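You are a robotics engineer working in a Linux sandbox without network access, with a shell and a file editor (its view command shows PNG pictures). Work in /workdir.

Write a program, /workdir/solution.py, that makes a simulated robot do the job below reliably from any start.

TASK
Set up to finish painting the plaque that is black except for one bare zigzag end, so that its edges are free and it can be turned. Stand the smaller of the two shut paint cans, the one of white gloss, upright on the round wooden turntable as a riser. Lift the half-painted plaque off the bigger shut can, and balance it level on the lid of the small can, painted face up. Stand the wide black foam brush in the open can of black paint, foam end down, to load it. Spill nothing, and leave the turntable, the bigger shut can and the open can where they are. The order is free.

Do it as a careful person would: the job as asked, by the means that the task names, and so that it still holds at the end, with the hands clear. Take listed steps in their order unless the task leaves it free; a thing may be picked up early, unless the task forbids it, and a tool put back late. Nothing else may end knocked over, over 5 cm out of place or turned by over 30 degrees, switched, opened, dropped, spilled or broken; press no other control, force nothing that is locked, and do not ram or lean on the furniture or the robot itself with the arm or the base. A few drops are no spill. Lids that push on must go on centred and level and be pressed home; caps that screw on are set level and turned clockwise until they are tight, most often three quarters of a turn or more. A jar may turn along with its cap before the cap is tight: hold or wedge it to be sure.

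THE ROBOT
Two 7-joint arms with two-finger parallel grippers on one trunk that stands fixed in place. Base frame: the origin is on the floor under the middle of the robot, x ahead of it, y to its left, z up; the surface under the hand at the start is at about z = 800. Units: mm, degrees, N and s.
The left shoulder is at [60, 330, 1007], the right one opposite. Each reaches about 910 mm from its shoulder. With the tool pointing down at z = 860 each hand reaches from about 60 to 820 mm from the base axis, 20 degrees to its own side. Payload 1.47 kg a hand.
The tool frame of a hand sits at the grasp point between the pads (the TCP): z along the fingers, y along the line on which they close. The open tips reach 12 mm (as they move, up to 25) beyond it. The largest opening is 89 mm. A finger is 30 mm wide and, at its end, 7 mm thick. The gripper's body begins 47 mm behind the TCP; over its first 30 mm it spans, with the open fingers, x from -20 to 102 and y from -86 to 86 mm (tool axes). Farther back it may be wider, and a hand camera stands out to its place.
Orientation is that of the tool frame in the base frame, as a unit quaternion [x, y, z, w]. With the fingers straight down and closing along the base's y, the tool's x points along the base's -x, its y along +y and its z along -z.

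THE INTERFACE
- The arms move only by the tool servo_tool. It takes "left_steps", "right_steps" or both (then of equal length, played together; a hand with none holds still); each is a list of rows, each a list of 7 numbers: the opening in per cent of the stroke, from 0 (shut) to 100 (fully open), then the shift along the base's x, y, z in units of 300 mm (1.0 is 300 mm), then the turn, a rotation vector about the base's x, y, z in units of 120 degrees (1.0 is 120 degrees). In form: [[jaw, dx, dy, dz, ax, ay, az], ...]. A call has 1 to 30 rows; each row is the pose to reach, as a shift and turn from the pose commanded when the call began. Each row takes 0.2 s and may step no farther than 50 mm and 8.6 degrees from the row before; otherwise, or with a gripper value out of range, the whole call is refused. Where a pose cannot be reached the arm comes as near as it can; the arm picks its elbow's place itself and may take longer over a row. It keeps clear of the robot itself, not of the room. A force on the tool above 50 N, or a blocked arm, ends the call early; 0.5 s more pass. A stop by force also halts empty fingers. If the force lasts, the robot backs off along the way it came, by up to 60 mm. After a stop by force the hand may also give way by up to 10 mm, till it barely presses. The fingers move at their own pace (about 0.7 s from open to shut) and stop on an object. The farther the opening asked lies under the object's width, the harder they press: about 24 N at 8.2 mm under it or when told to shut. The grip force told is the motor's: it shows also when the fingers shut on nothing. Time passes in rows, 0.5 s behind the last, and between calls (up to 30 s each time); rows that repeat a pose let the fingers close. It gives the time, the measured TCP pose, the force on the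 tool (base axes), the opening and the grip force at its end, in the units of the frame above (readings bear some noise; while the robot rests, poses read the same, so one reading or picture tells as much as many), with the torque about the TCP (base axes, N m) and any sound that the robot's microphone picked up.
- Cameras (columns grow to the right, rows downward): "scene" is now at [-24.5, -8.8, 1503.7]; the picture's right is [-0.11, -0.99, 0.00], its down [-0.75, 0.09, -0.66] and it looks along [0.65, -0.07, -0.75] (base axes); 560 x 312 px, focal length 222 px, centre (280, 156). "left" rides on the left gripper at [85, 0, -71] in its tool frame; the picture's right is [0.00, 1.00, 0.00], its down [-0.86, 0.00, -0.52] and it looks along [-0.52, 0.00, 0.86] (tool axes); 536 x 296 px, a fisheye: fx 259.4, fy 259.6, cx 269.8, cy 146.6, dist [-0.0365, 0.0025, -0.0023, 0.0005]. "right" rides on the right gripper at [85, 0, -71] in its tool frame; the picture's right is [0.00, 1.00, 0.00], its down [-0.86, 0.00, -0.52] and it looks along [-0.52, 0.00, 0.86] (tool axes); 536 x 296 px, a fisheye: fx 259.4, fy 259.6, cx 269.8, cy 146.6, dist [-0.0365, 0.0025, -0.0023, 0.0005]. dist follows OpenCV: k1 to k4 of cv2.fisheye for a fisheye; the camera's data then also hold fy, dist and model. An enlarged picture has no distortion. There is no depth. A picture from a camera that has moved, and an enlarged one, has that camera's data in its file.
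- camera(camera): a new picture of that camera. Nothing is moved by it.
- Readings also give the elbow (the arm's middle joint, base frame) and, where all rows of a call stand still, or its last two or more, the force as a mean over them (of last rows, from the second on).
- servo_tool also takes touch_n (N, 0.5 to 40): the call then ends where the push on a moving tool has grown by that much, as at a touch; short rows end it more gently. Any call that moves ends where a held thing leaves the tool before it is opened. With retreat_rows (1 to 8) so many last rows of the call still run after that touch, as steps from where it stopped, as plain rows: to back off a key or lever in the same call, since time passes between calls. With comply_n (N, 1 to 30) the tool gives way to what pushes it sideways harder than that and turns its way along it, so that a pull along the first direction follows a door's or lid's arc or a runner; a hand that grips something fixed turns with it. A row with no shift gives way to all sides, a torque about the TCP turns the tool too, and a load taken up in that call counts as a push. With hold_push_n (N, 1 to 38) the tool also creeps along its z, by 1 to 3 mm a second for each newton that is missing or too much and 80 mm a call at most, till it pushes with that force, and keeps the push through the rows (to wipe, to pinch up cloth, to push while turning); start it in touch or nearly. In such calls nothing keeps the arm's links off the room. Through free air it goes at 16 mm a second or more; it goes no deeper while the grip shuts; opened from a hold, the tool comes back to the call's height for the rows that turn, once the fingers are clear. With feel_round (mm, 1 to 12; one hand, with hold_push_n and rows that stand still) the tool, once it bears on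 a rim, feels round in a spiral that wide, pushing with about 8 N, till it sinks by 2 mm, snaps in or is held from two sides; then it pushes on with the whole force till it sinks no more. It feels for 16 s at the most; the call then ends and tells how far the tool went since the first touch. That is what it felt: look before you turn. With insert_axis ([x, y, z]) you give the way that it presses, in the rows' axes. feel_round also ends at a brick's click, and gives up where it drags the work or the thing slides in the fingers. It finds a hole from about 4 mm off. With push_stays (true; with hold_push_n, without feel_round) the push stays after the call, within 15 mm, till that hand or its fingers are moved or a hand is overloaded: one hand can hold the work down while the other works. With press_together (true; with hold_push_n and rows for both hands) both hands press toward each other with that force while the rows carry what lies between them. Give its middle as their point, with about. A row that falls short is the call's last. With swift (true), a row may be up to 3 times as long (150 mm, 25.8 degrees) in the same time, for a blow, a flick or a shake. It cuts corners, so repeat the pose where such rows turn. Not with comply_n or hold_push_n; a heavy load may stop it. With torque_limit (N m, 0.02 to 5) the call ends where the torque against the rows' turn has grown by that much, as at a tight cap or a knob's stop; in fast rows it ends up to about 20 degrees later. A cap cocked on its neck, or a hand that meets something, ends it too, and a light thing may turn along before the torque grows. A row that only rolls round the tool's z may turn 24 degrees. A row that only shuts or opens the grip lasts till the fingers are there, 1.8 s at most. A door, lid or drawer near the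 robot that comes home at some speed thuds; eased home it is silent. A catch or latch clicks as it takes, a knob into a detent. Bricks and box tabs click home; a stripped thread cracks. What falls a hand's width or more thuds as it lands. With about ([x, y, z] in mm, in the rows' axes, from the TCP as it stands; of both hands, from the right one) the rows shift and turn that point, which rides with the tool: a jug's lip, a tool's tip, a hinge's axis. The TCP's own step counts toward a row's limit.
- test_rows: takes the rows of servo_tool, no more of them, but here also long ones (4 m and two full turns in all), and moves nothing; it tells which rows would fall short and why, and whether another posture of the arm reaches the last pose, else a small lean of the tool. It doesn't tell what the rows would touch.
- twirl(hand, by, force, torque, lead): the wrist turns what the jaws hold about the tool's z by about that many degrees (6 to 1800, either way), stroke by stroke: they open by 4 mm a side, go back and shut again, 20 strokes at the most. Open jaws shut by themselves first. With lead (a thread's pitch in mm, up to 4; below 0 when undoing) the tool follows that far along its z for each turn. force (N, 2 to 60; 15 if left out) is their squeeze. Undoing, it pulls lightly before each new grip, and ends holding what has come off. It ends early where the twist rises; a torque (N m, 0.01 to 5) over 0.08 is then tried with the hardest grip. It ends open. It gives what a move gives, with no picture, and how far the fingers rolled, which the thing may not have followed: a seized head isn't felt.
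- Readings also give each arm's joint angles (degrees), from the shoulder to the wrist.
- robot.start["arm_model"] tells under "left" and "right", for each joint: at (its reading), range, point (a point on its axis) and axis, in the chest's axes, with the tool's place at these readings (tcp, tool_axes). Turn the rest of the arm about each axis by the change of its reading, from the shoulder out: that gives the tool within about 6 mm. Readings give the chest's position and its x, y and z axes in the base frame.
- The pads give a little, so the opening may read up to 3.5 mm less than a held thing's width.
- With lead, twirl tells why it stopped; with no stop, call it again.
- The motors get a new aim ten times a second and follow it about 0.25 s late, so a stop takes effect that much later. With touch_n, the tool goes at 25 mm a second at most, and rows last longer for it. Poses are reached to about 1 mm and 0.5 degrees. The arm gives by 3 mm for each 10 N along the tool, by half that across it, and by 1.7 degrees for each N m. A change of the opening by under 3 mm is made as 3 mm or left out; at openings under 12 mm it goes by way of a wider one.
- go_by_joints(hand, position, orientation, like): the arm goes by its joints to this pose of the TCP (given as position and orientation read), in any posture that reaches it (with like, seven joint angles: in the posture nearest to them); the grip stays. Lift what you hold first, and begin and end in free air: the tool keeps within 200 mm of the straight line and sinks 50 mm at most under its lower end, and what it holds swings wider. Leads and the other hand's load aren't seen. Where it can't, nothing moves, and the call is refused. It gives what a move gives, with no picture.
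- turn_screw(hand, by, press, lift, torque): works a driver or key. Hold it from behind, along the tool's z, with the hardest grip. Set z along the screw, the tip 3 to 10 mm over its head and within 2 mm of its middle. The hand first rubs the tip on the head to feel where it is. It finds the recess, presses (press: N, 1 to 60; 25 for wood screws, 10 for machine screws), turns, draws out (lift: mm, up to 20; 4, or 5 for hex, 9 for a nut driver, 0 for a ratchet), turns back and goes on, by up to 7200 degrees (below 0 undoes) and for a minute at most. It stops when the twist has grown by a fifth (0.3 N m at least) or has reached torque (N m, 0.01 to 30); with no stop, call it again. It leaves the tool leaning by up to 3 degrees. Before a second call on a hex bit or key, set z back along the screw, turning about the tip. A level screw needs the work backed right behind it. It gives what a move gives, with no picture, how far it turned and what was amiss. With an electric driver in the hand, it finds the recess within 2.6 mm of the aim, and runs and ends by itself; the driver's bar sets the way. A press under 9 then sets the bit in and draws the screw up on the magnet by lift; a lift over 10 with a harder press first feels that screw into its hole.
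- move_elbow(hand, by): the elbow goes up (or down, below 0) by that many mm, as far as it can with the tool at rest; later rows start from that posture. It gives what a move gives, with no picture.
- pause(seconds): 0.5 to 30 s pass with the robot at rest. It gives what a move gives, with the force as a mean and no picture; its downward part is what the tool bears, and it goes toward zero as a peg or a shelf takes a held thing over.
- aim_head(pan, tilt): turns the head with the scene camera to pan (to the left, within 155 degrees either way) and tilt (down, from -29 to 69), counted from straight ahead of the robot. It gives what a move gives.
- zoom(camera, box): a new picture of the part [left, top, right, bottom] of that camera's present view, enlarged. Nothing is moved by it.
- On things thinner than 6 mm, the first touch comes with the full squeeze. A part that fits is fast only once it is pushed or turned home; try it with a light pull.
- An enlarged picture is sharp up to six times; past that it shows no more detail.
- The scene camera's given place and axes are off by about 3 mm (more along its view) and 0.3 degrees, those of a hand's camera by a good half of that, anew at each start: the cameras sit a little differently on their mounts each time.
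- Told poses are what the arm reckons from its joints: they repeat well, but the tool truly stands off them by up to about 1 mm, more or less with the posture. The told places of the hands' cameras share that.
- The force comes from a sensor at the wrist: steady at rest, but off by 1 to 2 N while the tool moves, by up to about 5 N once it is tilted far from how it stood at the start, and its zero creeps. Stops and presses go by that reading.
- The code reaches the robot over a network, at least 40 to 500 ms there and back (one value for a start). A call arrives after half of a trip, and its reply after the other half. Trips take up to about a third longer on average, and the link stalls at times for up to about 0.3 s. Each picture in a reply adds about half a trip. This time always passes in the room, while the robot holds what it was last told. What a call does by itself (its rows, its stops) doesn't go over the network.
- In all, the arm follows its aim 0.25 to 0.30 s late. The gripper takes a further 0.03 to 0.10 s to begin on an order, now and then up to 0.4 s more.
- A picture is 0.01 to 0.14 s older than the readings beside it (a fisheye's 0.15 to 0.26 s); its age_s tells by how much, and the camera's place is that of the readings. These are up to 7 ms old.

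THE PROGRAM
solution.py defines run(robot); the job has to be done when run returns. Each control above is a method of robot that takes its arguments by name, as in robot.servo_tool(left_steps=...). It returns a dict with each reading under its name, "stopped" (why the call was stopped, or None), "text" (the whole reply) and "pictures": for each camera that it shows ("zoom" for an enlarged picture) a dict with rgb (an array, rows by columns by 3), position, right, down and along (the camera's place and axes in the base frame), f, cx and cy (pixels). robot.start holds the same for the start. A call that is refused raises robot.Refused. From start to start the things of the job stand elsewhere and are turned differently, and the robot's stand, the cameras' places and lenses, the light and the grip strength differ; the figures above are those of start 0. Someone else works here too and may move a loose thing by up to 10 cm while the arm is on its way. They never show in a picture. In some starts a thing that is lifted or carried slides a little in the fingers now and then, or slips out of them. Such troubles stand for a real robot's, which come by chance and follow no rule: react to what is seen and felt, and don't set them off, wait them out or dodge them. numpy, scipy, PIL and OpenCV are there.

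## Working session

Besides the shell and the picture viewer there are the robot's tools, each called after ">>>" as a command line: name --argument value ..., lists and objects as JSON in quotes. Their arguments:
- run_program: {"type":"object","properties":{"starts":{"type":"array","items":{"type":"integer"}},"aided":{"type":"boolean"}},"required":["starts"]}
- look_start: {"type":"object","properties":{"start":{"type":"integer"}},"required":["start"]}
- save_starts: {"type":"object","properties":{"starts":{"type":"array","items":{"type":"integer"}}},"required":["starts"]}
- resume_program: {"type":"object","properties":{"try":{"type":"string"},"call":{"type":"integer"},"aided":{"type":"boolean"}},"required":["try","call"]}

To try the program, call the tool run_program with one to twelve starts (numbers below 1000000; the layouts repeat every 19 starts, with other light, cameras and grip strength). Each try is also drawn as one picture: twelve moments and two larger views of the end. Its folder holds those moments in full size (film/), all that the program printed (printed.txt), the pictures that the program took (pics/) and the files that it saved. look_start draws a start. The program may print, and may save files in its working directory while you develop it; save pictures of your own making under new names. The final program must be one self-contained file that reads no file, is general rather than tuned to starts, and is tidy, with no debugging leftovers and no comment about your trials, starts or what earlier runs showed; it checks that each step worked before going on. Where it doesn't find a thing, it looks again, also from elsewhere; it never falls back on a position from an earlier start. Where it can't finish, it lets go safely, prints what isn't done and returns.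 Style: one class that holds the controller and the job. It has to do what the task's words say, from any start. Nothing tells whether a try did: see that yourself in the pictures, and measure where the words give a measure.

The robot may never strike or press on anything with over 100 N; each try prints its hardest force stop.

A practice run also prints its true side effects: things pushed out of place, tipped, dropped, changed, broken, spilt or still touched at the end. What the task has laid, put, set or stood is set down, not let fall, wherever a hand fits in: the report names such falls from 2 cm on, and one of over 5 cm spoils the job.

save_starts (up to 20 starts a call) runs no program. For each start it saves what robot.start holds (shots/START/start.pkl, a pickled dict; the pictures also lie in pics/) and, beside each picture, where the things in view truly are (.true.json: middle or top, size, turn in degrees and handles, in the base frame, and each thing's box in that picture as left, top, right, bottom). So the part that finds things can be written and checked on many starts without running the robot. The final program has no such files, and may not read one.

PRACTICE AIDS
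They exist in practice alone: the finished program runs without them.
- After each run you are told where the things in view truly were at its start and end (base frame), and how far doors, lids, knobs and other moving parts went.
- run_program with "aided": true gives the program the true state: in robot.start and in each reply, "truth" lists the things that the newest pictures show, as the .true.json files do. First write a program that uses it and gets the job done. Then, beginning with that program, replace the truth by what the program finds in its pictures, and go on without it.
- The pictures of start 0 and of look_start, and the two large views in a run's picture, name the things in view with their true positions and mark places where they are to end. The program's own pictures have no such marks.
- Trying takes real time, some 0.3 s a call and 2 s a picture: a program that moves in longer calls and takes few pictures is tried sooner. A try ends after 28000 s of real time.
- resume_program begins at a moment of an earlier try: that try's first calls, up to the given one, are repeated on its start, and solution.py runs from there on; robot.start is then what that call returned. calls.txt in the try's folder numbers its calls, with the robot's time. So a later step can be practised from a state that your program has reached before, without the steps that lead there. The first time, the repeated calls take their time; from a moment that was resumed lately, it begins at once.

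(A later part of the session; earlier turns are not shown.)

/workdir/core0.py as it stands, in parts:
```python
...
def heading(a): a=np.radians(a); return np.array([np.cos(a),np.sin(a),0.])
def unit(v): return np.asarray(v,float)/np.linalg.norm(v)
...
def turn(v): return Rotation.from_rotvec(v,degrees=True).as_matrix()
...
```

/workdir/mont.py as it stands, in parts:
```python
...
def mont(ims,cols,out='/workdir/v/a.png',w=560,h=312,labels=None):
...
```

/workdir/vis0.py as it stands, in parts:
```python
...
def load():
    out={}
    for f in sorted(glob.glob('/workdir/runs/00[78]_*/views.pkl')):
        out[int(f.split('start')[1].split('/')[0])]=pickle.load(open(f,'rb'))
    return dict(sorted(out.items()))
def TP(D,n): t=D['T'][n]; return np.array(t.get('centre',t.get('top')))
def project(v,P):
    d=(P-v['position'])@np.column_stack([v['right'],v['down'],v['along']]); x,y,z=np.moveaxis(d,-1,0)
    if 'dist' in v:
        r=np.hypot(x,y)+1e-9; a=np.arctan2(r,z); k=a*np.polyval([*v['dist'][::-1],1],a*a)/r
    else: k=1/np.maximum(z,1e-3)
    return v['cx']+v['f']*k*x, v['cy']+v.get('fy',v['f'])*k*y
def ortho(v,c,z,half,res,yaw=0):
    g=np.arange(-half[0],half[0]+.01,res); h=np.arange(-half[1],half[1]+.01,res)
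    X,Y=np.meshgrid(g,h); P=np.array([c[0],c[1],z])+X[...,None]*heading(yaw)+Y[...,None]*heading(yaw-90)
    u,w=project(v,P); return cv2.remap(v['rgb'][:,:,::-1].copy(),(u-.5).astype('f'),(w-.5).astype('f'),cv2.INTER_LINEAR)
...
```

>>> run_program --starts '[0,2,4,5,6,10,11,12,13,14,16,17]' --aided true

```text
start 0: the program ran to its end; ended at 119 s after 83 calls; force stops 0; side effects: none; picture: runs/010_start0/film.png
truly, at the start (base frame, mm): white enamel can middle [345.0, -580.0, 836.0], turned 34.0 degrees; turntable top [634.0, -239.0, 857.0], turned -90.0 degrees; half-painted plaque middle [380.0, 20.0, 921.0], turned -90.0 degrees; white enamel can lid middle [345.0, -580.0, 872.0], turned 34.0 degrees; wide foam brush middle [634.0, 52.0, 809.0], turned -82.0 degrees; black enamel can middle [841.0, 406.0, 854.0], turned 153.0 degrees; varnish can middle [380.0, 20.0, 854.0], turned -90.0 degrees
truly, at the end (base frame, mm): white enamel can middle [635.0, -239.0, 893.0], turned 34.0 degrees; turntable top [634.0, -239.0, 857.0], turned -90.0 degrees; half-painted plaque middle [635.0, -239.0, 942.0], turned -90.0 degrees; wide foam brush middle [876.0, 417.0, 905.0], turned -163.0 degrees; black enamel can middle [841.0, 406.0, 854.0], turned 153.0 degrees; lid middle [600.0, 730.0, 1035.0], turned -50.0 degrees; stir stick middle [310.0, 550.0, 802.0], turned -90.0 degrees; paint can key middle [400.0, 548.0, 803.0], turned -90.0 degrees; narrow foam brush middle [575.0, 529.0, 919.0], turned 90.0 degrees; spirits bottle middle [600.0, 730.0, 921.0], turned -50.0 degrees; sanding block middle [350.0, -900.0, 815.0], turned -90.0 degrees; brush pot middle [575.0, 565.0, 852.0], turned -90.0 degrees; bare plaque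 middle [585.0, -720.0, 809.0], turned -88.0 degrees
truly, parts that move: left table drawer slides from 0 (shut) to 320 (open) mm: 0 at the start, 0 to 0 on the way, 0 at the end; turntable tray turns from 0 (shut) to 360 (open) degrees: 0.1 at the start, -0.1 to 0.1 on the way, 0 at the end; middle table drawer slides from 0 (shut) to 320 (open) mm: 0 at the start, 0 to 0 on the way, 0 at the end; desk fan vanes turns from 0 (shut) to 180 (open) degrees: 0 at the start, 0 to 0 on the way, 0 at the end
brush first True 25 -3
insert 30 15 [ 12.  36. -13.  86.  41. -22. -28.]
end [-0. -1.  1.] [0.1, -0.4, 0.2]
  [30 servo_tool t=45.1] moved wide foam brush [879.0, 416.0, 920.0] [876. 417. 905.] -163.0 128 L [877. 415. 972.] R [ 286. -652. 1135.]

start 2: the program ran to its end; ended at 128 s after 84 calls; force stops 0; side effects: none; picture: runs/010_start2/film.png
truly, at the start (base frame, mm): white enamel can middle [375.0, -234.0, 836.0], turned -35.0 degrees; turntable top [584.0, -189.0, 857.0], turned -90.0 degrees; half-painted plaque middle [330.0, 70.0, 921.0], turned -90.0 degrees; white enamel can lid middle [375.0, -234.0, 872.0], turned -35.0 degrees; wide foam brush middle [536.0, 49.0, 808.0], turned -47.0 degrees; black enamel can middle [782.0, 161.0, 854.0], turned 116.0 degrees; varnish can middle [330.0, 70.0, 854.0], turned -90.0 degrees; turntable tray middle [584.0, -189.0, 851.0], turned to -0.0 degrees (shut 0.0, open 360.0)
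truly, at the end (base frame, mm): white enamel can middle [585.0, -189.0, 893.0], turned -36.0 degrees; turntable top [584.0, -189.0, 857.0], turned -90.0 degrees; half-painted plaque middle [586.0, -189.0, 942.0], turned -90.0 degrees; white enamel can lid middle [585.0, -189.0, 929.0], turned -36.0 degrees; wide foam brush middle [818.0, 153.0, 905.0], turned 166.0 degrees; black enamel can middle [782.0, 161.0, 854.0], turned 116.0 degrees; stir stick middle [260.0, 600.0, 802.0], turned -90.0 degrees; paint can key middle [350.0, 598.0, 803.0], turned -90.0 degrees; narrow foam brush middle [525.0, 579.0, 919.0], turned 90.0 degrees; spirits bottle middle [550.0, 780.0, 921.0], turned -50.0 degrees; sanding block middle [300.0, -850.0, 815.0], turned -90.0 degrees; brush pot middle [525.0, 615.0, 852.0], turned -90.0 degrees; bare plaque middle [535.0, -670.0, 809.0], turned -88.0 degrees; rinsing tub middle [575.0, 495.0, 847.0], turned -90.0 degrees
truly, parts that move: turntable tray turns from 0 (shut) to 360 (open) degrees: -0 at the start, -0 to 0.5 on the way, 0.1 at the end; middle table drawer slides from 0 (shut) to 320 (open) mm: 0 at the start, 0 to 0 on the way, 0 at the end
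brush first True 8 -3
insert 34 -15 [ 11.  26.   1. 105.  -7. -29.   5.]
end [0. 0. 0.] [-0.5, 1.9, -1.3]
  [30 servo_tool t=47.1] moved wide foam brush [820.0, 151.0, 919.0] [818. 153. 905.] 166.0 52 L [815. 152. 963.] R [ 286. -652. 1135.]

start 4: the program ran to its end; ended at 136 s after 82 calls; force stops 0; side effects: none; picture: runs/010_start4/film.png
truly, at the start (base frame, mm): white enamel can middle [259.0, -469.0, 836.0], turned 118.0 degrees; turntable top [584.0, -189.0, 857.0], turned -90.0 degrees; half-painted plaque middle [330.0, 70.0, 921.0], turned -90.0 degrees; white enamel can lid middle [259.0, -469.0, 872.0], turned 118.0 degrees; wide foam brush middle [538.0, 336.0, 808.0], turned 10.0 degrees; black enamel can middle [726.0, 395.0, 854.0], turned 176.0 degrees; varnish can middle [330.0, 70.0, 854.0], turned -90.0 degrees; turntable tray middle [584.0, -189.0, 851.0], turned to -0.0 degrees (shut 0.0, open 360.0); painting turntable middle [584.0, -189.0, 819.0], turned -90.0 degrees
truly, at the end (base frame, mm): white enamel can middle [584.0, -190.0, 893.0], turned 118.0 degrees; half-painted plaque middle [584.0, -191.0, 942.0], turned -90.0 degrees; wide foam brush middle [765.0, 396.0, 919.0], turned -180.0 degrees; black enamel can middle [726.0, 395.0, 854.0], turned 176.0 degrees; stir stick middle [260.0, 600.0, 802.0], turned -90.0 degrees; paint can key middle [350.0, 598.0, 803.0], turned -90.0 degrees; narrow foam brush middle [525.0, 579.0, 919.0], turned 90.0 degrees; sanding block middle [300.0, -850.0, 815.0], turned -90.0 degrees; spirits bottle middle [550.0, 780.0, 921.0], turned -50.0 degrees; brush pot middle [525.0, 615.0, 852.0], turned -90.0 degrees; bare plaque middle [535.0, -670.0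, 809.0], turned -88.0 degrees; rinsing tub middle [575.0, 495.0, 847.0], turned -90.0 degrees
truly, parts that move: turntable tray turns from 0 (shut) to 360 (open) degrees: -0 at the start, -0 to 0.7 on the way, 0.6 at the end; middle table drawer slides from 0 (shut) to 320 (open) mm: 0 at the start, 0 to 0 on the way, 0 at the end
brush first True 16 16
insert 33 0 [-12.  15.   0. 122. -19. -37.  13.]
  [25 aim_head t=41.0] in hand wide foam brush [-30.  -1.  19.] 179.0 76 w 10.9 z 1066.0
end [0. 0. 1.] [-0.7, 0.0, -0.1]

start 5: the program ran to its end; ended at 125 s after 84 calls; force stops 0; side effects: none; picture: runs/010_start5/film.png
truly, at the start (base frame, mm): white enamel can middle [266.0, -267.0, 836.0], turned 81.0 degrees; turntable top [584.0, -239.0, 857.0], turned -90.0 degrees; half-painted plaque middle [330.0, 20.0, 921.0], turned -90.0 degrees; white enamel can lid middle [266.0, -267.0, 872.0], turned 81.0 degrees; wide foam brush middle [685.0, 185.0, 808.0], turned 61.0 degrees; black enamel can middle [813.0, 186.0, 854.0], turned -127.0 degrees; varnish can middle [330.0, 20.0, 854.0], turned -90.0 degrees; turntable tray middle [584.0, -239.0, 851.0], turned to -0.0 degrees (shut 0.0, open 360.0)
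truly, at the end (base frame, mm): white enamel can middle [579.0, -235.0, 893.0], turned 86.0 degrees; half-painted plaque middle [579.0, -235.0, 942.0], turned -90.0 degrees; wide foam brush middle [848.0, 176.0, 905.0], turned 164.0 degrees; black enamel can middle [813.0, 186.0, 854.0], turned -127.0 degrees; stir stick middle [260.0, 550.0, 802.0], turned -90.0 degrees; paint can key middle [350.0, 548.0, 803.0], turned -90.0 degrees; narrow foam brush middle [525.0, 529.0, 919.0], turned 90.0 degrees; spirits bottle middle [550.0, 730.0, 921.0], turned -50.0 degrees; brush pot middle [525.0, 565.0, 852.0], turned -90.0 degrees; sanding block middle [300.0, -900.0, 815.0], turned -90.0 degrees; bare plaque middle [535.0, -720.0, 809.0], turned -88.0 degrees
truly, parts that move: turntable tray turns from 0 (shut) to 360 (open) degrees: -0 at the start, -0 to 0.2 on the way, 0.2 at the end; middle table drawer slides from 0 (shut) to 320 (open) mm: 0 at the start, 0 to 0 on the way, 0 at the end; left table drawer slides from 0 (shut) to 320 (open) mm: 0 at the start, 0 to 0 on the way, 0 at the end
brush first True 14 14
insert 33 -15 [  4.  30.   4.  96. -18. -24.  13.]
end [-0.  1. -0.] [0.0, 0.3, 0.1]
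  [30 servo_tool t=47.2] moved wide foam brush [851.0, 176.0, 919.0] [848. 176. 905.] 164.0 53 L [849. 177. 971.] R [ 285. -652. 1134.]
  [52 servo_tool t=76.1] moved white enamel can [584.0, -238.0, 894.0] [ 579. -235.  893.] 86.0 0 L [ 287.  651. 1134.] R [ 583. -239.  904.]
  [70 servo_tool t=102.8] in hand half-painted plaque [  1.   1. 162.] -90.0 0 w 18.9 z 964.0
  [73 servo_tool t=107.3] in hand half-painted plaque [ -1.  -0. 163.] -90.0 0 w 18.9 z 950.0

start 6: the program ran to its end; ended at 147 s after 82 calls; force stops 0; side effects: none; picture: runs/010_start6/film.png
truly, at the start (base frame, mm): white enamel can middle [237.0, -579.0, 836.0], turned 94.0 degrees; turntable top [584.0, -239.0, 857.0], turned -90.0 degrees; half-painted plaque middle [330.0, 20.0, 921.0], turned -90.0 degrees; white enamel can lid middle [237.0, -579.0, 872.0], turned 94.0 degrees; wide foam brush middle [544.0, 42.0, 808.0], turned 28.0 degrees; black enamel can middle [716.0, 347.0, 854.0], turned 111.0 degrees; varnish can middle [330.0, 20.0, 854.0], turned -90.0 degrees; wide foam brush head middle [618.0, 81.0, 811.0]; turntable tray middle [584.0, -239.0, 851.0], turned to -0.0 degrees (shut 0.0, open 360.0)
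truly, at the end (base frame, mm): white enamel can middle [584.0, -240.0, 893.0], turned 94.0 degrees; half-painted plaque middle [584.0, -241.0, 942.0], turned -90.0 degrees; wide foam brush middle [752.0, 348.0, 905.0], turned -179.0 degrees; black enamel can middle [716.0, 347.0, 854.0], turned 111.0 degrees; paint can key middle [350.0, 548.0, 803.0], turned -90.0 degrees; stir stick middle [260.0, 550.0, 802.0], turned -90.0 degrees; narrow foam brush middle [525.0, 529.0, 919.0], turned 90.0 degrees; spirits bottle middle [550.0, 730.0, 921.0], turned -50.0 degrees; brush pot middle [525.0, 565.0, 852.0], turned -90.0 degrees; sanding block middle [300.0, -900.0, 815.0], turned -90.0 degrees; bare plaque middle [535.0, -720.0, 809.0], turned -88.0 degrees
truly, parts that move: turntable tray turns from 0 (shut) to 360 (open) degrees: -0 at the start, -0.1 to 0.2 on the way, -0 at the end; left table drawer slides from 0 (shut) to 320 (open) mm: 0 at the start, 0 to 0 on the way, 0 at the end; middle table drawer slides from 0 (shut) to 320 (open) mm: 0 at the start, 0 to 0 on the way, 0 at the end
brush first True 25 13
insert 35 0 [ -3.  13.   0. 127.  -5. -39.   3.]
end [-0. -1.  0.] [-0.2, -0.6, -0.1]
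  [30 servo_tool t=54.1] moved wide foam brush [753.0, 346.0, 919.0] [752. 348. 905.] -179.0 53 L [744. 346. 944.] R [ 286. -652. 1134.]

start 10: the program ran to its end; ended at 136 s after 84 calls; force stops 0; side effects: none; picture: runs/010_start10/film.png
truly, at the start (base frame, mm): white enamel can middle [243.0, -309.0, 836.0], turned 134.0 degrees; turntable top [584.0, -239.0, 857.0], turned -90.0 degrees; half-painted plaque middle [330.0, 20.0, 921.0], turned -90.0 degrees; white enamel can lid middle [243.0, -309.0, 872.0], turned 134.0 degrees; wide foam brush middle [559.0, 259.0, 808.0], turned 67.0 degrees; black enamel can middle [779.0, 111.0, 854.0], turned -117.0 degrees; turntable tray middle [584.0, -239.0, 851.0], turned to -0.0 degrees (shut 0.0, open 360.0); varnish can middle [330.0, 20.0, 854.0], turned -90.0 degrees
truly, at the end (base frame, mm): white enamel can middle [589.0, -238.0, 893.0], turned 135.0 degrees; turntable top [584.0, -239.0, 857.0], turned -90.0 degrees; half-painted plaque middle [589.0, -239.0, 942.0], turned -90.0 degrees; wide foam brush middle [816.0, 102.0, 919.0], turned 165.0 degrees; black enamel can middle [779.0, 111.0, 854.0], turned -117.0 degrees; paint can key middle [350.0, 548.0, 803.0], turned -90.0 degrees; stir stick middle [260.0, 550.0, 802.0], turned -90.0 degrees; narrow foam brush middle [525.0, 529.0, 919.0], turned 90.0 degrees; spirits bottle middle [550.0, 730.0, 921.0], turned -50.0 degrees; brush pot middle [525.0, 565.0, 852.0], turned -90.0 degrees; sanding block middle [300.0, -900.0, 815.0], turned -90.0 degrees; bare plaque middle [535.0, -720.0, 809.0], turned -88.0 degrees
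truly, parts that move: turntable tray turns from 0 (shut) to 360 (open) degrees: -0 at the start, -0 to 0.4 on the way, 0.3 at the end; left table drawer slides from 0 (shut) to 320 (open) mm: 0 at the start, 0 to 0 on the way, 0 at the end; middle table drawer slides from 0 (shut) to 320 (open) mm: 0 at the start, 0 to 0 on the way, 0 at the end
brush first True 1 1
insert 34 -15 [ 20.  27.  -1. 101.   8. -26.  -6.]
end [0. 0. 1.] [-0.4, 0.4, 0.0]
  [52 servo_tool t=82.2] moved white enamel can [584.0, -238.0, 894.0] [ 589. -238.  893.] 135.0 0 L [ 285.  653. 1134.] R [ 584. -239.  903.]

start 11: the program ran to its end; ended at 117 s after 82 calls; force stops 0; side effects: none; picture: runs/010_start11/film.png
truly, at the start (base frame, mm): white enamel can middle [309.0, -586.0, 836.0], turned -109.0 degrees; turntable top [584.0, -289.0, 857.0], turned -90.0 degrees; half-painted plaque middle [330.0, -30.0, 921.0], turned -90.0 degrees; white enamel can lid middle [309.0, -586.0, 872.0], turned -109.0 degrees; wide foam brush middle [545.0, -51.0, 808.0], turned -122.0 degrees; black enamel can middle [917.0, 225.0, 854.0], turned -50.0 degrees; varnish can middle [330.0, -30.0, 854.0], turned -90.0 degrees; turntable tray middle [584.0, -289.0, 851.0], turned to -0.0 degrees (shut 0.0, open 360.0); wide foam brush head middle [501.0, -122.0, 811.0]
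truly, at the end (base frame, mm): white enamel can middle [585.0, -288.0, 893.0], turned -111.0 degrees; turntable top [584.0, -289.0, 857.0], turned -91.0 degrees; half-painted plaque middle [586.0, -291.0, 942.0], turned -90.0 degrees; wide foam brush middle [973.0, 223.0, 917.0], turned 0.0 degrees; black enamel can middle [914.0, 225.0, 854.0], turned -50.0 degrees; lid middle [550.0, 680.0, 1035.0], turned -50.0 degrees; spirits bottle middle [550.0, 680.0, 921.0], turned -50.0 degrees; paint can key middle [350.0, 498.0, 803.0], turned -90.0 degrees; stir stick middle [260.0, 500.0, 802.0], turned -90.0 degrees; narrow foam brush middle [525.0, 479.0, 919.0], turned 90.0 degrees; brush pot middle [525.0, 515.0, 852.0], turned -90.0 degrees; bare plaque middle [535.0, -770.0, 809.0], turned -88.0 degrees; sanding block middle [300.0, -950.0, 815.0], turned -90.0 degrees
truly, parts that move: turntable tray turns from 0 (shut) to 360 (open) degrees: -0 at the start, -0.7 to -0 on the way, -0.6 at the end; middle table drawer slides from 0 (shut) to 320 (open) mm: 0 at the start, 0 to 0 on the way, 0 at the end; left table drawer slides from 0 (shut) to 320 (open) mm: 0 at the start, 0 to 0 on the way, 0 at the end; desk fan vanes turns from 0 (shut) to 180 (open) degrees: 0 at the start, 0 to 0 on the way, 0 at the end
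brush first True 11 -2
insert 32 0 [ 20.  53. -25.  60.   3.  -8.  17.]
  [23 go_by_joints t=29.7] in hand wide foam brush [-45.   0.  48.] -104.0 79 w 10.8 z 1040.0
  [28 servo_tool t=36.5] in hand wide foam brush [-52.   1.  42.] 0.0 108 w 10.8 z 979.0
end [-0. -1.  3.] [-0.2, 0.2, 0.9]
  [30 servo_tool t=42.0] moved wide foam brush [977.0, 224.0, 912.0] [973. 223. 917.] 0.0 102 L [954. 224. 975.] R [ 286. -652. 1134.]
  [70 servo_tool t=98.2] in hand half-painted plaque [ -2.  -1. 166.] -90.0 0 w 18.9 z 966.0

start 12: the program ran to its end; ended at 132 s after 82 calls; force stops 0; side effects: none; picture: runs/010_start12/film.png
truly, at the start (base frame, mm): white enamel can middle [276.0, -379.0, 836.0], turned -20.0 degrees; turntable top [584.0, -289.0, 857.0], turned -90.0 degrees; half-painted plaque middle [330.0, -30.0, 921.0], turned -90.0 degrees; white enamel can lid middle [276.0, -379.0, 872.0], turned -20.0 degrees; wide foam brush middle [519.0, 133.0, 808.0], turned 9.0 degrees; black enamel can middle [767.0, 121.0, 854.0], turned 144.0 degrees; varnish can middle [330.0, -30.0, 854.0], turned -90.0 degrees; turntable tray middle [584.0, -289.0, 851.0], turned to -0.0 degrees (shut 0.0, open 360.0); wide foam brush head middle [601.0, 146.0, 811.0]; painting turntable middle [584.0, -289.0, 819.0], turned -90.0 degrees; middle table drawer middle [411.0, -150.0, 701.0], slid to 0.0 (shut 0.0, open 320.0)
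truly, at the end (base frame, mm): white enamel can middle [584.0, -289.0, 893.0], turned -21.0 degrees; turntable top [584.0, -289.0, 857.0], turned -88.0 degrees; half-painted plaque middle [584.0, -289.0, 942.0], turned -90.0 degrees; wide foam brush middle [803.0, 114.0, 905.0], turned 168.0 degrees; black enamel can middle [767.0, 121.0, 854.0], turned 144.0 degrees; lid middle [550.0, 680.0, 1035.0], turned -50.0 degrees; spirits bottle middle [550.0, 680.0, 921.0], turned -50.0 degrees; paint can key middle [350.0, 498.0, 803.0], turned -90.0 degrees; stir stick middle [260.0, 500.0, 802.0], turned -90.0 degrees; narrow foam brush middle [525.0, 479.0, 919.0], turned 90.0 degrees; brush pot middle [525.0, 515.0, 852.0], turned -90.0 degrees; bare plaque middle [535.0, -770.0, 809.0], turned -88.0 degrees; sanding block middle [300.0, -950.0, 815.0], turned -90.0 degrees
truly, parts that move: turntable tray turns from 0 (shut) to 360 (open) degrees: -0 at the start, -0 to 2 on the way, 2 at the end; middle table drawer slides from 0 (shut) to 320 (open) mm: 0 at the start, 0 to 0 on the way, 0 at the end; left table drawer slides from 0 (shut) to 320 (open) mm: 0 at the start, 0 to 0 on the way, 0 at the end
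brush first False -2 25
insert 34 -15 [ 19.  24.  -1. 105.   6. -27.  -4.]
end [0. 0. 1.] [-1.2, -0.3, 0.2]
  [75 servo_tool t=121.4] moved wide foam brush [806.0, 111.0, 921.0] [803. 114. 905.] 168.0 53 L [804. 111. 972.] R [ 286. -653. 1134.]

start 13: the program ran to its end; ended at 118 s after 83 calls; force stops 0; side effects: none; picture: runs/010_start13/film.png
truly, at the start (base frame, mm): white enamel can middle [453.0, -415.0, 836.0], turned -20.0 degrees; turntable top [634.0, -239.0, 857.0], turned -90.0 degrees; half-painted plaque middle [380.0, 20.0, 921.0], turned -90.0 degrees; white enamel can lid middle [453.0, -415.0, 872.0], turned -20.0 degrees; wide foam brush middle [562.0, 286.0, 808.0], turned 107.0 degrees; black enamel can middle [777.0, 38.0, 854.0], turned -14.0 degrees; varnish can middle [380.0, 20.0, 854.0], turned -90.0 degrees
truly, at the end (base frame, mm): white enamel can middle [634.0, -238.0, 893.0], turned -20.0 degrees; turntable top [634.0, -239.0, 857.0], turned -90.0 degrees; half-painted plaque middle [634.0, -238.0, 942.0], turned -90.0 degrees; wide foam brush middle [808.0, 20.0, 905.0], turned 150.0 degrees; black enamel can middle [777.0, 38.0, 854.0], turned -14.0 degrees; lid middle [600.0, 730.0, 1035.0], turned -50.0 degrees; stir stick middle [310.0, 550.0, 802.0], turned -90.0 degrees; paint can key middle [400.0, 548.0, 803.0], turned -90.0 degrees; narrow foam brush middle [575.0, 529.0, 919.0], turned 90.0 degrees; spirits bottle middle [600.0, 730.0, 921.0], turned -50.0 degrees; sanding block middle [350.0, -900.0, 815.0], turned -90.0 degrees; brush pot middle [575.0, 565.0, 852.0], turned -90.0 degrees; bare plaque middle [585.0, -720.0, 809.0], turned -88.0 degrees
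truly, parts that move: left table drawer slides from 0 (shut) to 320 (open) mm: 0 at the start, 0 to 0 on the way, 0 at the end; middle table drawer slides from 0 (shut) to 320 (open) mm: 0 at the start, 0 to 0 on the way, 0 at the end; turntable tray turns from 0 (shut) to 360 (open) degrees: -0 at the start, -0.1 to -0 on the way, 0 at the end
brush first True 10 10
insert 31 -30 [  9.  33.   8.  91. -34. -24.  24.]
  [28 servo_tool t=39.3] in hand wide foam brush [-51.   0.  15.] 149.0 78 w 10.8 z 957.0
end [ 1.  0. -0.] [-0.3, -1.4, 0.0]
  [30 servo_tool t=43.7] moved wide foam brush [808.0, 20.0, 918.0] [808.  20. 905.] 150.0 53 L [810.  20. 972.] R [ 286. -652. 1134.]

start 14: the program ran to its end; ended at 143 s after 80 calls; force stops 0; side effects: foam brush was dropped, not set down; picture: runs/010_start14/film.png
truly, at the start (base frame, mm): white enamel can middle [261.0, -455.0, 836.0], turned -11.0 degrees; turntable top [584.0, -289.0, 857.0], turned -90.0 degrees; half-painted plaque middle [330.0, -30.0, 921.0], turned -90.0 degrees; white enamel can lid middle [261.0, -455.0, 872.0], turned -11.0 degrees; wide foam brush middle [488.0, 83.0, 808.0], turned 145.0 degrees; black enamel can middle [823.0, 146.0, 854.0], turned -4.0 degrees; varnish can middle [330.0, -30.0, 854.0], turned -90.0 degrees; wide foam brush head middle [420.0, 131.0, 811.0]; sanding block middle [300.0, -950.0, 815.0], turned -90.0 degrees
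truly, at the end (base frame, mm): white enamel can middle [586.0, -290.0, 893.0], turned -13.0 degrees; turntable top [584.0, -289.0, 857.0], turned -90.0 degrees; half-painted plaque middle [586.0, -292.0, 942.0], turned -90.0 degrees; wide foam brush middle [651.0, 49.0, 809.0], turned 151.0 degrees; black enamel can middle [823.0, 146.0, 854.0], turned -4.0 degrees; lid middle [550.0, 680.0, 1035.0], turned -50.0 degrees; spirits bottle middle [550.0, 680.0, 921.0], turned -50.0 degrees; paint can key middle [350.0, 498.0, 803.0], turned -90.0 degrees; stir stick middle [260.0, 500.0, 802.0], turned -90.0 degrees; narrow foam brush middle [525.0, 479.0, 919.0], turned 90.0 degrees; brush pot middle [525.0, 515.0, 852.0], turned -90.0 degrees; bare plaque middle [535.0, -770.0, 809.0], turned -88.0 degrees; sanding block middle [300.0, -950.0, 815.0], turned -90.0 degrees
truly, parts that move: right table drawer slides from 0 (shut) to 320 (open) mm: 0 at the start, 0 to 0 on the way, 0 at the end; turntable tray turns from 0 (shut) to 360 (open) degrees: -0 at the start, -0.4 to -0 on the way, -0.1 at the end; middle table drawer slides from 0 (shut) to 320 (open) mm: 0 at the start, 0 to 0 on the way, 0 at the end; left table drawer slides from 0 (shut) to 320 (open) mm: 0 at the start, 0 to 0 on the way, 0 at the end
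brush first False -3 25
  [21 servo_tool t=35.2] moved white enamel can [584.0, -290.0, 894.0] [ 586. -290.  893.] -14.0 0 L [ 286.  652. 1134.] R [ 584. -289.  904.]
  [39 servo_tool t=68.0] in hand half-painted plaque [  0.  -0. 164.] -90.0 0 w 18.9 z 965.0
insert 34 -15 [ 11.  33.   2.  91.  -6. -22.   4.]
  [65 go_by_joints t=114.1] in hand wide foam brush [-67.   2. 280.] 151.0 3 w 0.0 z 809.0
  [65 go_by_joints] stopped stopped (left hand): the held thing left the tool; the commanded pose is now the measured one
  [65] heard: thud
  [66 go_by_joints t=116.2] in hand wide foam brush [-298.   92.   87.] 151.0 3 w 0.0 z 809.0
  [67 go_by_joints t=118.1] in hand wide foam brush [-332.  137.  -77.] 151.0 3 w 0.0 z 809.0
  [70 servo_tool t=121.3] in hand wide foam brush [-312.  139.  -95.] 151.0 3 w 0.0 z 809.0
  [71 servo_tool t=125.7] in hand wide foam brush [-227.  138.  -98.] 151.0 3 w 0.0 z 809.0
  [72 servo_tool t=129.0] in hand wide foam brush [-212.  138. -117.] 151.0 3 w 0.0 z 809.0
end [-0. -0.  0.] [0.4, -0.6, -1.3]

start 16: the program ran to its end; ended at 137 s after 82 calls; force stops 0; side effects: none; picture: runs/010_start16/film.png
truly, at the start (base frame, mm): white enamel can middle [359.0, -493.0, 836.0], turned 108.0 degrees; turntable top [584.0, -239.0, 857.0], turned -90.0 degrees; half-painted plaque middle [330.0, 20.0, 921.0], turned -90.0 degrees; white enamel can lid middle [359.0, -493.0, 872.0], turned 108.0 degrees; wide foam brush middle [634.0, 138.0, 808.0], turned 25.0 degrees; black enamel can middle [866.0, 185.0, 854.0], turned -152.0 degrees; varnish can middle [330.0, 20.0, 854.0], turned -90.0 degrees; turntable tray middle [584.0, -239.0, 851.0], turned to -0.0 degrees (shut 0.0, open 360.0); middle table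 drawer middle [411.0, -100.0, 701.0], slid to 0.0 (shut 0.0, open 320.0); wide foam brush head middle [710.0, 173.0, 811.0]
truly, at the end (base frame, mm): white enamel can middle [585.0, -240.0, 893.0], turned 107.0 degrees; half-painted plaque middle [585.0, -242.0, 942.0], turned -90.0 degrees; wide foam brush middle [900.0, 173.0, 905.0], turned 163.0 degrees; black enamel can middle [866.0, 185.0, 854.0], turned -152.0 degrees; lid middle [550.0, 730.0, 1035.0], turned -50.0 degrees; paint can key middle [350.0, 548.0, 803.0], turned -90.0 degrees; stir stick middle [260.0, 550.0, 802.0], turned -90.0 degrees; narrow foam brush middle [525.0, 529.0, 919.0], turned 90.0 degrees; spirits bottle middle [550.0, 730.0, 921.0], turned -50.0 degrees; brush pot middle [525.0, 565.0, 852.0], turned -90.0 degrees; sanding block middle [300.0, -900.0, 815.0], turned -90.0 degrees; bare plaque middle [535.0, -720.0, 809.0], turned -88.0 degrees
truly, parts that move: turntable tray turns from 0 (shut) to 360 (open) degrees: -0 at the start, -0.3 to -0 on the way, -0.3 at the end; middle table drawer slides from 0 (shut) to 320 (open) mm: 0 at the start, 0 to 0 on the way, 0 at the end; left table drawer slides from 0 (shut) to 320 (open) mm: 0 at the start, 0 to 0 on the way, 0 at the end; desk fan vanes turns from 0 (shut) to 180 (open) degrees: 0 at the start, 0 to 0 on the way, 0 at the end
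brush first True 25 25
insert 32 -15 [ -0.  41.  11.  79. -18. -17.   9.]
end [-0. -1.  0.] [2.5, 1.1, 1.5]
  [29 servo_tool t=50.1] moved wide foam brush [903.0, 174.0, 919.0] [900. 173. 905.] 163.0 53 L [902. 175. 972.] R [ 286. -651. 1134.]

start 17: the program ran to its end; ended at 131 s after 83 calls; force stops 0; side effects: none; picture: runs/010_start17/film.png
truly, at the start (base frame, mm): white enamel can middle [492.0, -451.0, 836.0], turned -115.0 degrees; turntable top [584.0, -289.0, 857.0], turned -90.0 degrees; half-painted plaque middle [330.0, -30.0, 921.0], turned -90.0 degrees; white enamel can lid middle [492.0, -451.0, 872.0], turned -115.0 degrees; wide foam brush middle [485.0, 220.0, 808.0], turned -126.0 degrees; black enamel can middle [739.0, 374.0, 854.0], turned -175.0 degrees; varnish can middle [330.0, -30.0, 854.0], turned -90.0 degrees; wide foam brush head middle [435.0, 153.0, 811.0]; turntable tray middle [584.0, -289.0, 851.0], turned to -0.0 degrees (shut 0.0, open 360.0)
truly, at the end (base frame, mm): white enamel can middle [584.0, -288.0, 893.0], turned -115.0 degrees; turntable top [584.0, -289.0, 857.0], turned -90.0 degrees; half-painted plaque middle [585.0, -288.0, 942.0], turned -90.0 degrees; wide foam brush middle [765.0, 399.0, 905.0], turned -135.0 degrees; black enamel can middle [739.0, 374.0, 854.0], turned -175.0 degrees; lid middle [550.0, 680.0, 1035.0], turned -50.0 degrees; spirits bottle middle [550.0, 680.0, 921.0], turned -50.0 degrees; paint can key middle [350.0, 498.0, 803.0], turned -90.0 degrees; stir stick middle [260.0, 500.0, 802.0], turned -90.0 degrees; narrow foam brush middle [525.0, 479.0, 919.0], turned 90.0 degrees; brush pot middle [525.0, 515.0, 852.0], turned -90.0 degrees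; bare plaque middle [535.0, -770.0, 809.0], turned -88.0 degrees; sanding block middle [300.0, -950.0, 815.0], turned -90.0 degrees
truly, parts that move: turntable tray turns from 0 (shut) to 360 (open) degrees: -0 at the start, -0 to 0.2 on the way, 0.2 at the end; middle table drawer slides from 0 (shut) to 320 (open) mm: 0 at the start, 0 to 0 on the way, 0 at the end; left table drawer slides from 0 (shut) to 320 (open) mm: 0 at the start, 0 to 0 on the way, 0 at the end; desk fan vanes turns from 0 (shut) to 180 (open) degrees: 0 at the start, 0 to 0 on the way, 0 at the end
brush first False -3 19
insert 20 45 [ 72.  63. -89. 111. -11.   8.  77.]
end [ 1. -0. -0.] [0.4, 0.4, -0.3]
  [75 servo_tool t=119.2] moved wide foam brush [767.0, 401.0, 918.0] [765. 399. 905.] -135.0 53 L [757. 391. 934.] R [ 287. -653. 1134.]
```

```bash
cd /workdir && cat > t2.py <<'E'
from vis0 import *
import sys
def maps(v):
    rgb=v['rgb'].astype('f'); g=rgb.mean(2); lo,hi=np.percentile(g,[70,92]); w=np.median(rgb[(g>=lo)&(g<=hi)],0); rgb=rgb/w
    g=rgb.mean(2); warm=(rgb[...,0]-rgb[...,2])/(rgb[...,0]+rgb[...,2]+.3)
    return g,warm
DD=load(); np.set_printoptions(precision=2,suppress=True,linewidth=200)
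def samp(v,m,P):
    u,w=project(v,np.atleast_2d(P)); ok=(u>0)&(u<m.shape[1]-1)&(w>0)&(w<m.shape[0]-1)
    return np.median(m[w[ok].astype(int),u[ok].astype(int)]) if ok.any() else np.nan
for s,D in DD.items():
    pl=TP(D,'half-painted plaque'); br=TP(D,'wide foam brush'); h=heading(D['T']['wide foam brush']['yaw']); tt=TP(D,'turntable'); cn=TP(D,'black enamel can'); o=[]
    L=np.linspace(-1,1,21)[:,None]
    for k in ('S0','L1'):
        v=DD[s]['V'][k]; g,w=maps(v)
        o+=[samp(v,g,pl+[0,-30,9]+L*[0,100,0]),samp(v,g,br+h*(85+20*L)+[0,0,10]),samp(v,g,cn+[0,0,55]+L*[0,45,0]),samp(v,g,pl+[245,425,-50]+L*[0,35,0]),samp(v,w,pl+[0,140,9]+L*[40,0,0]),samp(v,w,tt+np.array([121*heading(a) for a in range(0,360,10)])+[0,0,10])]
    for k in ('Lbrush',):
        if k in D['V']: v=D['V'][k]; g,w=maps(v); o+=[samp(v,g,br+h*(85+20*L)+[0,0,10]),samp(v,w,br+h*(60*L-20)),samp(v,g,br+h*(60*L-20))]
    print(s,np.array(o))
E
python3 t2.py
```

```text
0 [0.2  0.22 0.06 0.45 0.21 0.31 0.13 0.17  nan 0.52 0.22 0.34 0.17 0.14 0.85]
1 [0.21 0.16 0.04 0.44 0.21 0.21 0.18 0.17  nan 0.5  0.21 0.32 0.15 0.14 0.92]
2 [0.22 0.29 0.03 0.43 0.21 0.22 0.13 0.19  nan 0.48 0.22 0.34 0.27 0.14 0.86]
3 [0.2  0.2  0.01 0.44 0.22 0.27 0.18 0.18  nan 0.5  0.22 0.33 0.16 0.14 0.9 ]
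4 [0.21 0.17 0.04 0.45 0.22 0.32 0.12 0.18 0.02 0.5  0.22 0.33 0.24 0.14 0.87]
5 [0.2  0.18 0.04 0.42 0.23 0.25 0.17  nan  nan 0.51 0.22 0.33 0.16 0.14 0.89]
6 [0.2  0.23 0.03 0.43 0.2  0.25 0.13 0.22 0.01 0.5  0.22 0.32 0.25 0.14 0.9 ]
7 [0.2  0.21 0.05 0.45 0.2  0.25 0.16 0.18  nan 0.54 0.22 0.32 0.17 0.13 0.93]
8 [0.23 0.18 0.04 0.48 0.17 0.24 0.17 0.18 0.04 0.5  0.23 0.33]
9 [0.21 0.26 0.05 0.43 0.22 0.24 0.16 0.21  nan 0.49 0.22 0.35 0.24 0.14 0.84]
10 [0.2  0.18 0.01 0.42 0.22 0.32 0.13 0.15  nan 0.49 0.23 0.34 0.15 0.14 0.92]
11 [0.22 0.35 0.11 0.45 0.21 0.23 0.17 0.2   nan 0.5  0.22 0.17 0.18 0.13 0.82]
12 [0.2  0.23 0.02 0.44 0.2  0.23 0.21 0.21  nan 0.51 0.22 0.34 0.3  0.14 0.78]
13 [0.19 0.18 0.02 0.45 0.23 0.34 0.16 0.17  nan 0.5  0.22 0.31 0.15 0.14 0.89]
14 [0.21 0.73 0.03 0.46 0.21 0.28 0.18 0.18  nan 0.49 0.22 0.3  0.14 0.14 0.91]
16 [0.19 0.19 0.01 0.43 0.2  0.29 0.15 0.2   nan 0.51 0.22 0.36 0.22 0.14 0.89]
17 [0.21 0.72 0.02 0.44 0.22 0.31 0.17 0.24 0.07 0.51 0.23 0.34 0.16 0.14 0.81]
18 [0.2  0.21 0.03 0.43 0.22 0.29 0.12 0.18  nan 0.49 0.23 0.35 0.39 0.15 0.79]
34 [0.19 0.32 0.04 0.44 0.23 0.28 0.17 0.21  nan 0.5  0.22 0.34 0.19 0.14 0.89]
```

```bash
cd /workdir && cat > t2.py <<'E'
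from vis0 import *
DD=load(); np.set_printoptions(precision=2,suppress=True,linewidth=220)
def samp(v,m,P):
    u,w=project(v,P); return cv2.remap(m,(u-.5).astype('f')[None],(w-.5).astype('f')[None],1)[0]
# height of the dark band on the near side of the open can, wall profile of the turntable
for s in (2,12,18):
    D=DD[s]; cn=TP(D,'black enamel can'); v=D['V']['Lcan']; g=v['rgb'].astype('f').mean(2)
    d=unit((v['position']-cn)*[1,1,0]); z=np.arange(880,912,2.)
    print(s,np.median([samp(v,g,np.c_[np.tile((cn+55*turn([0,0,a])@d)[:2],(len(z),1)),z]) for a in range(-40,41,10)],0).round())
print(z)
ims=[]
for s in (2,9,13):
    D=DD[s]; tt=TP(D,'turntable')
    ims+=[ortho(D['V'][k],tt,860,(170,170),1) for k in ('Sfr','R1')]
    ims+=[ortho(D['V'][k],TP(D,'black enamel can'),902,(85,85),.5) for k in ('Sfl',)]
    ims+=[ortho(D['V'][k],TP(D,'white enamel can'),874,(85,85),.5) for k in ('R1','S0')]
mont.mont(ims,5,'v/a.png',300,300)
E
python3 t2.py
```

```text
2 [154. 153. 153. 152. 155.  66.  53.  56.  55.  54.  54.  53. 125.  35.  28.  30.]
12 [190. 189. 188. 197. 195. 187. 101.  75.  71.  75.  74.  69.  90.  77.  47.  42.]
18 [167. 168. 169. 166. 107.  57.  56.  55.  55.  55.  58.  70.  44.  35.  32.  69.]
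[880. 882. 884. 886. 888. 890. 892. 894. 896. 898. 900. 902. 904. 906. 908. 910.]
```

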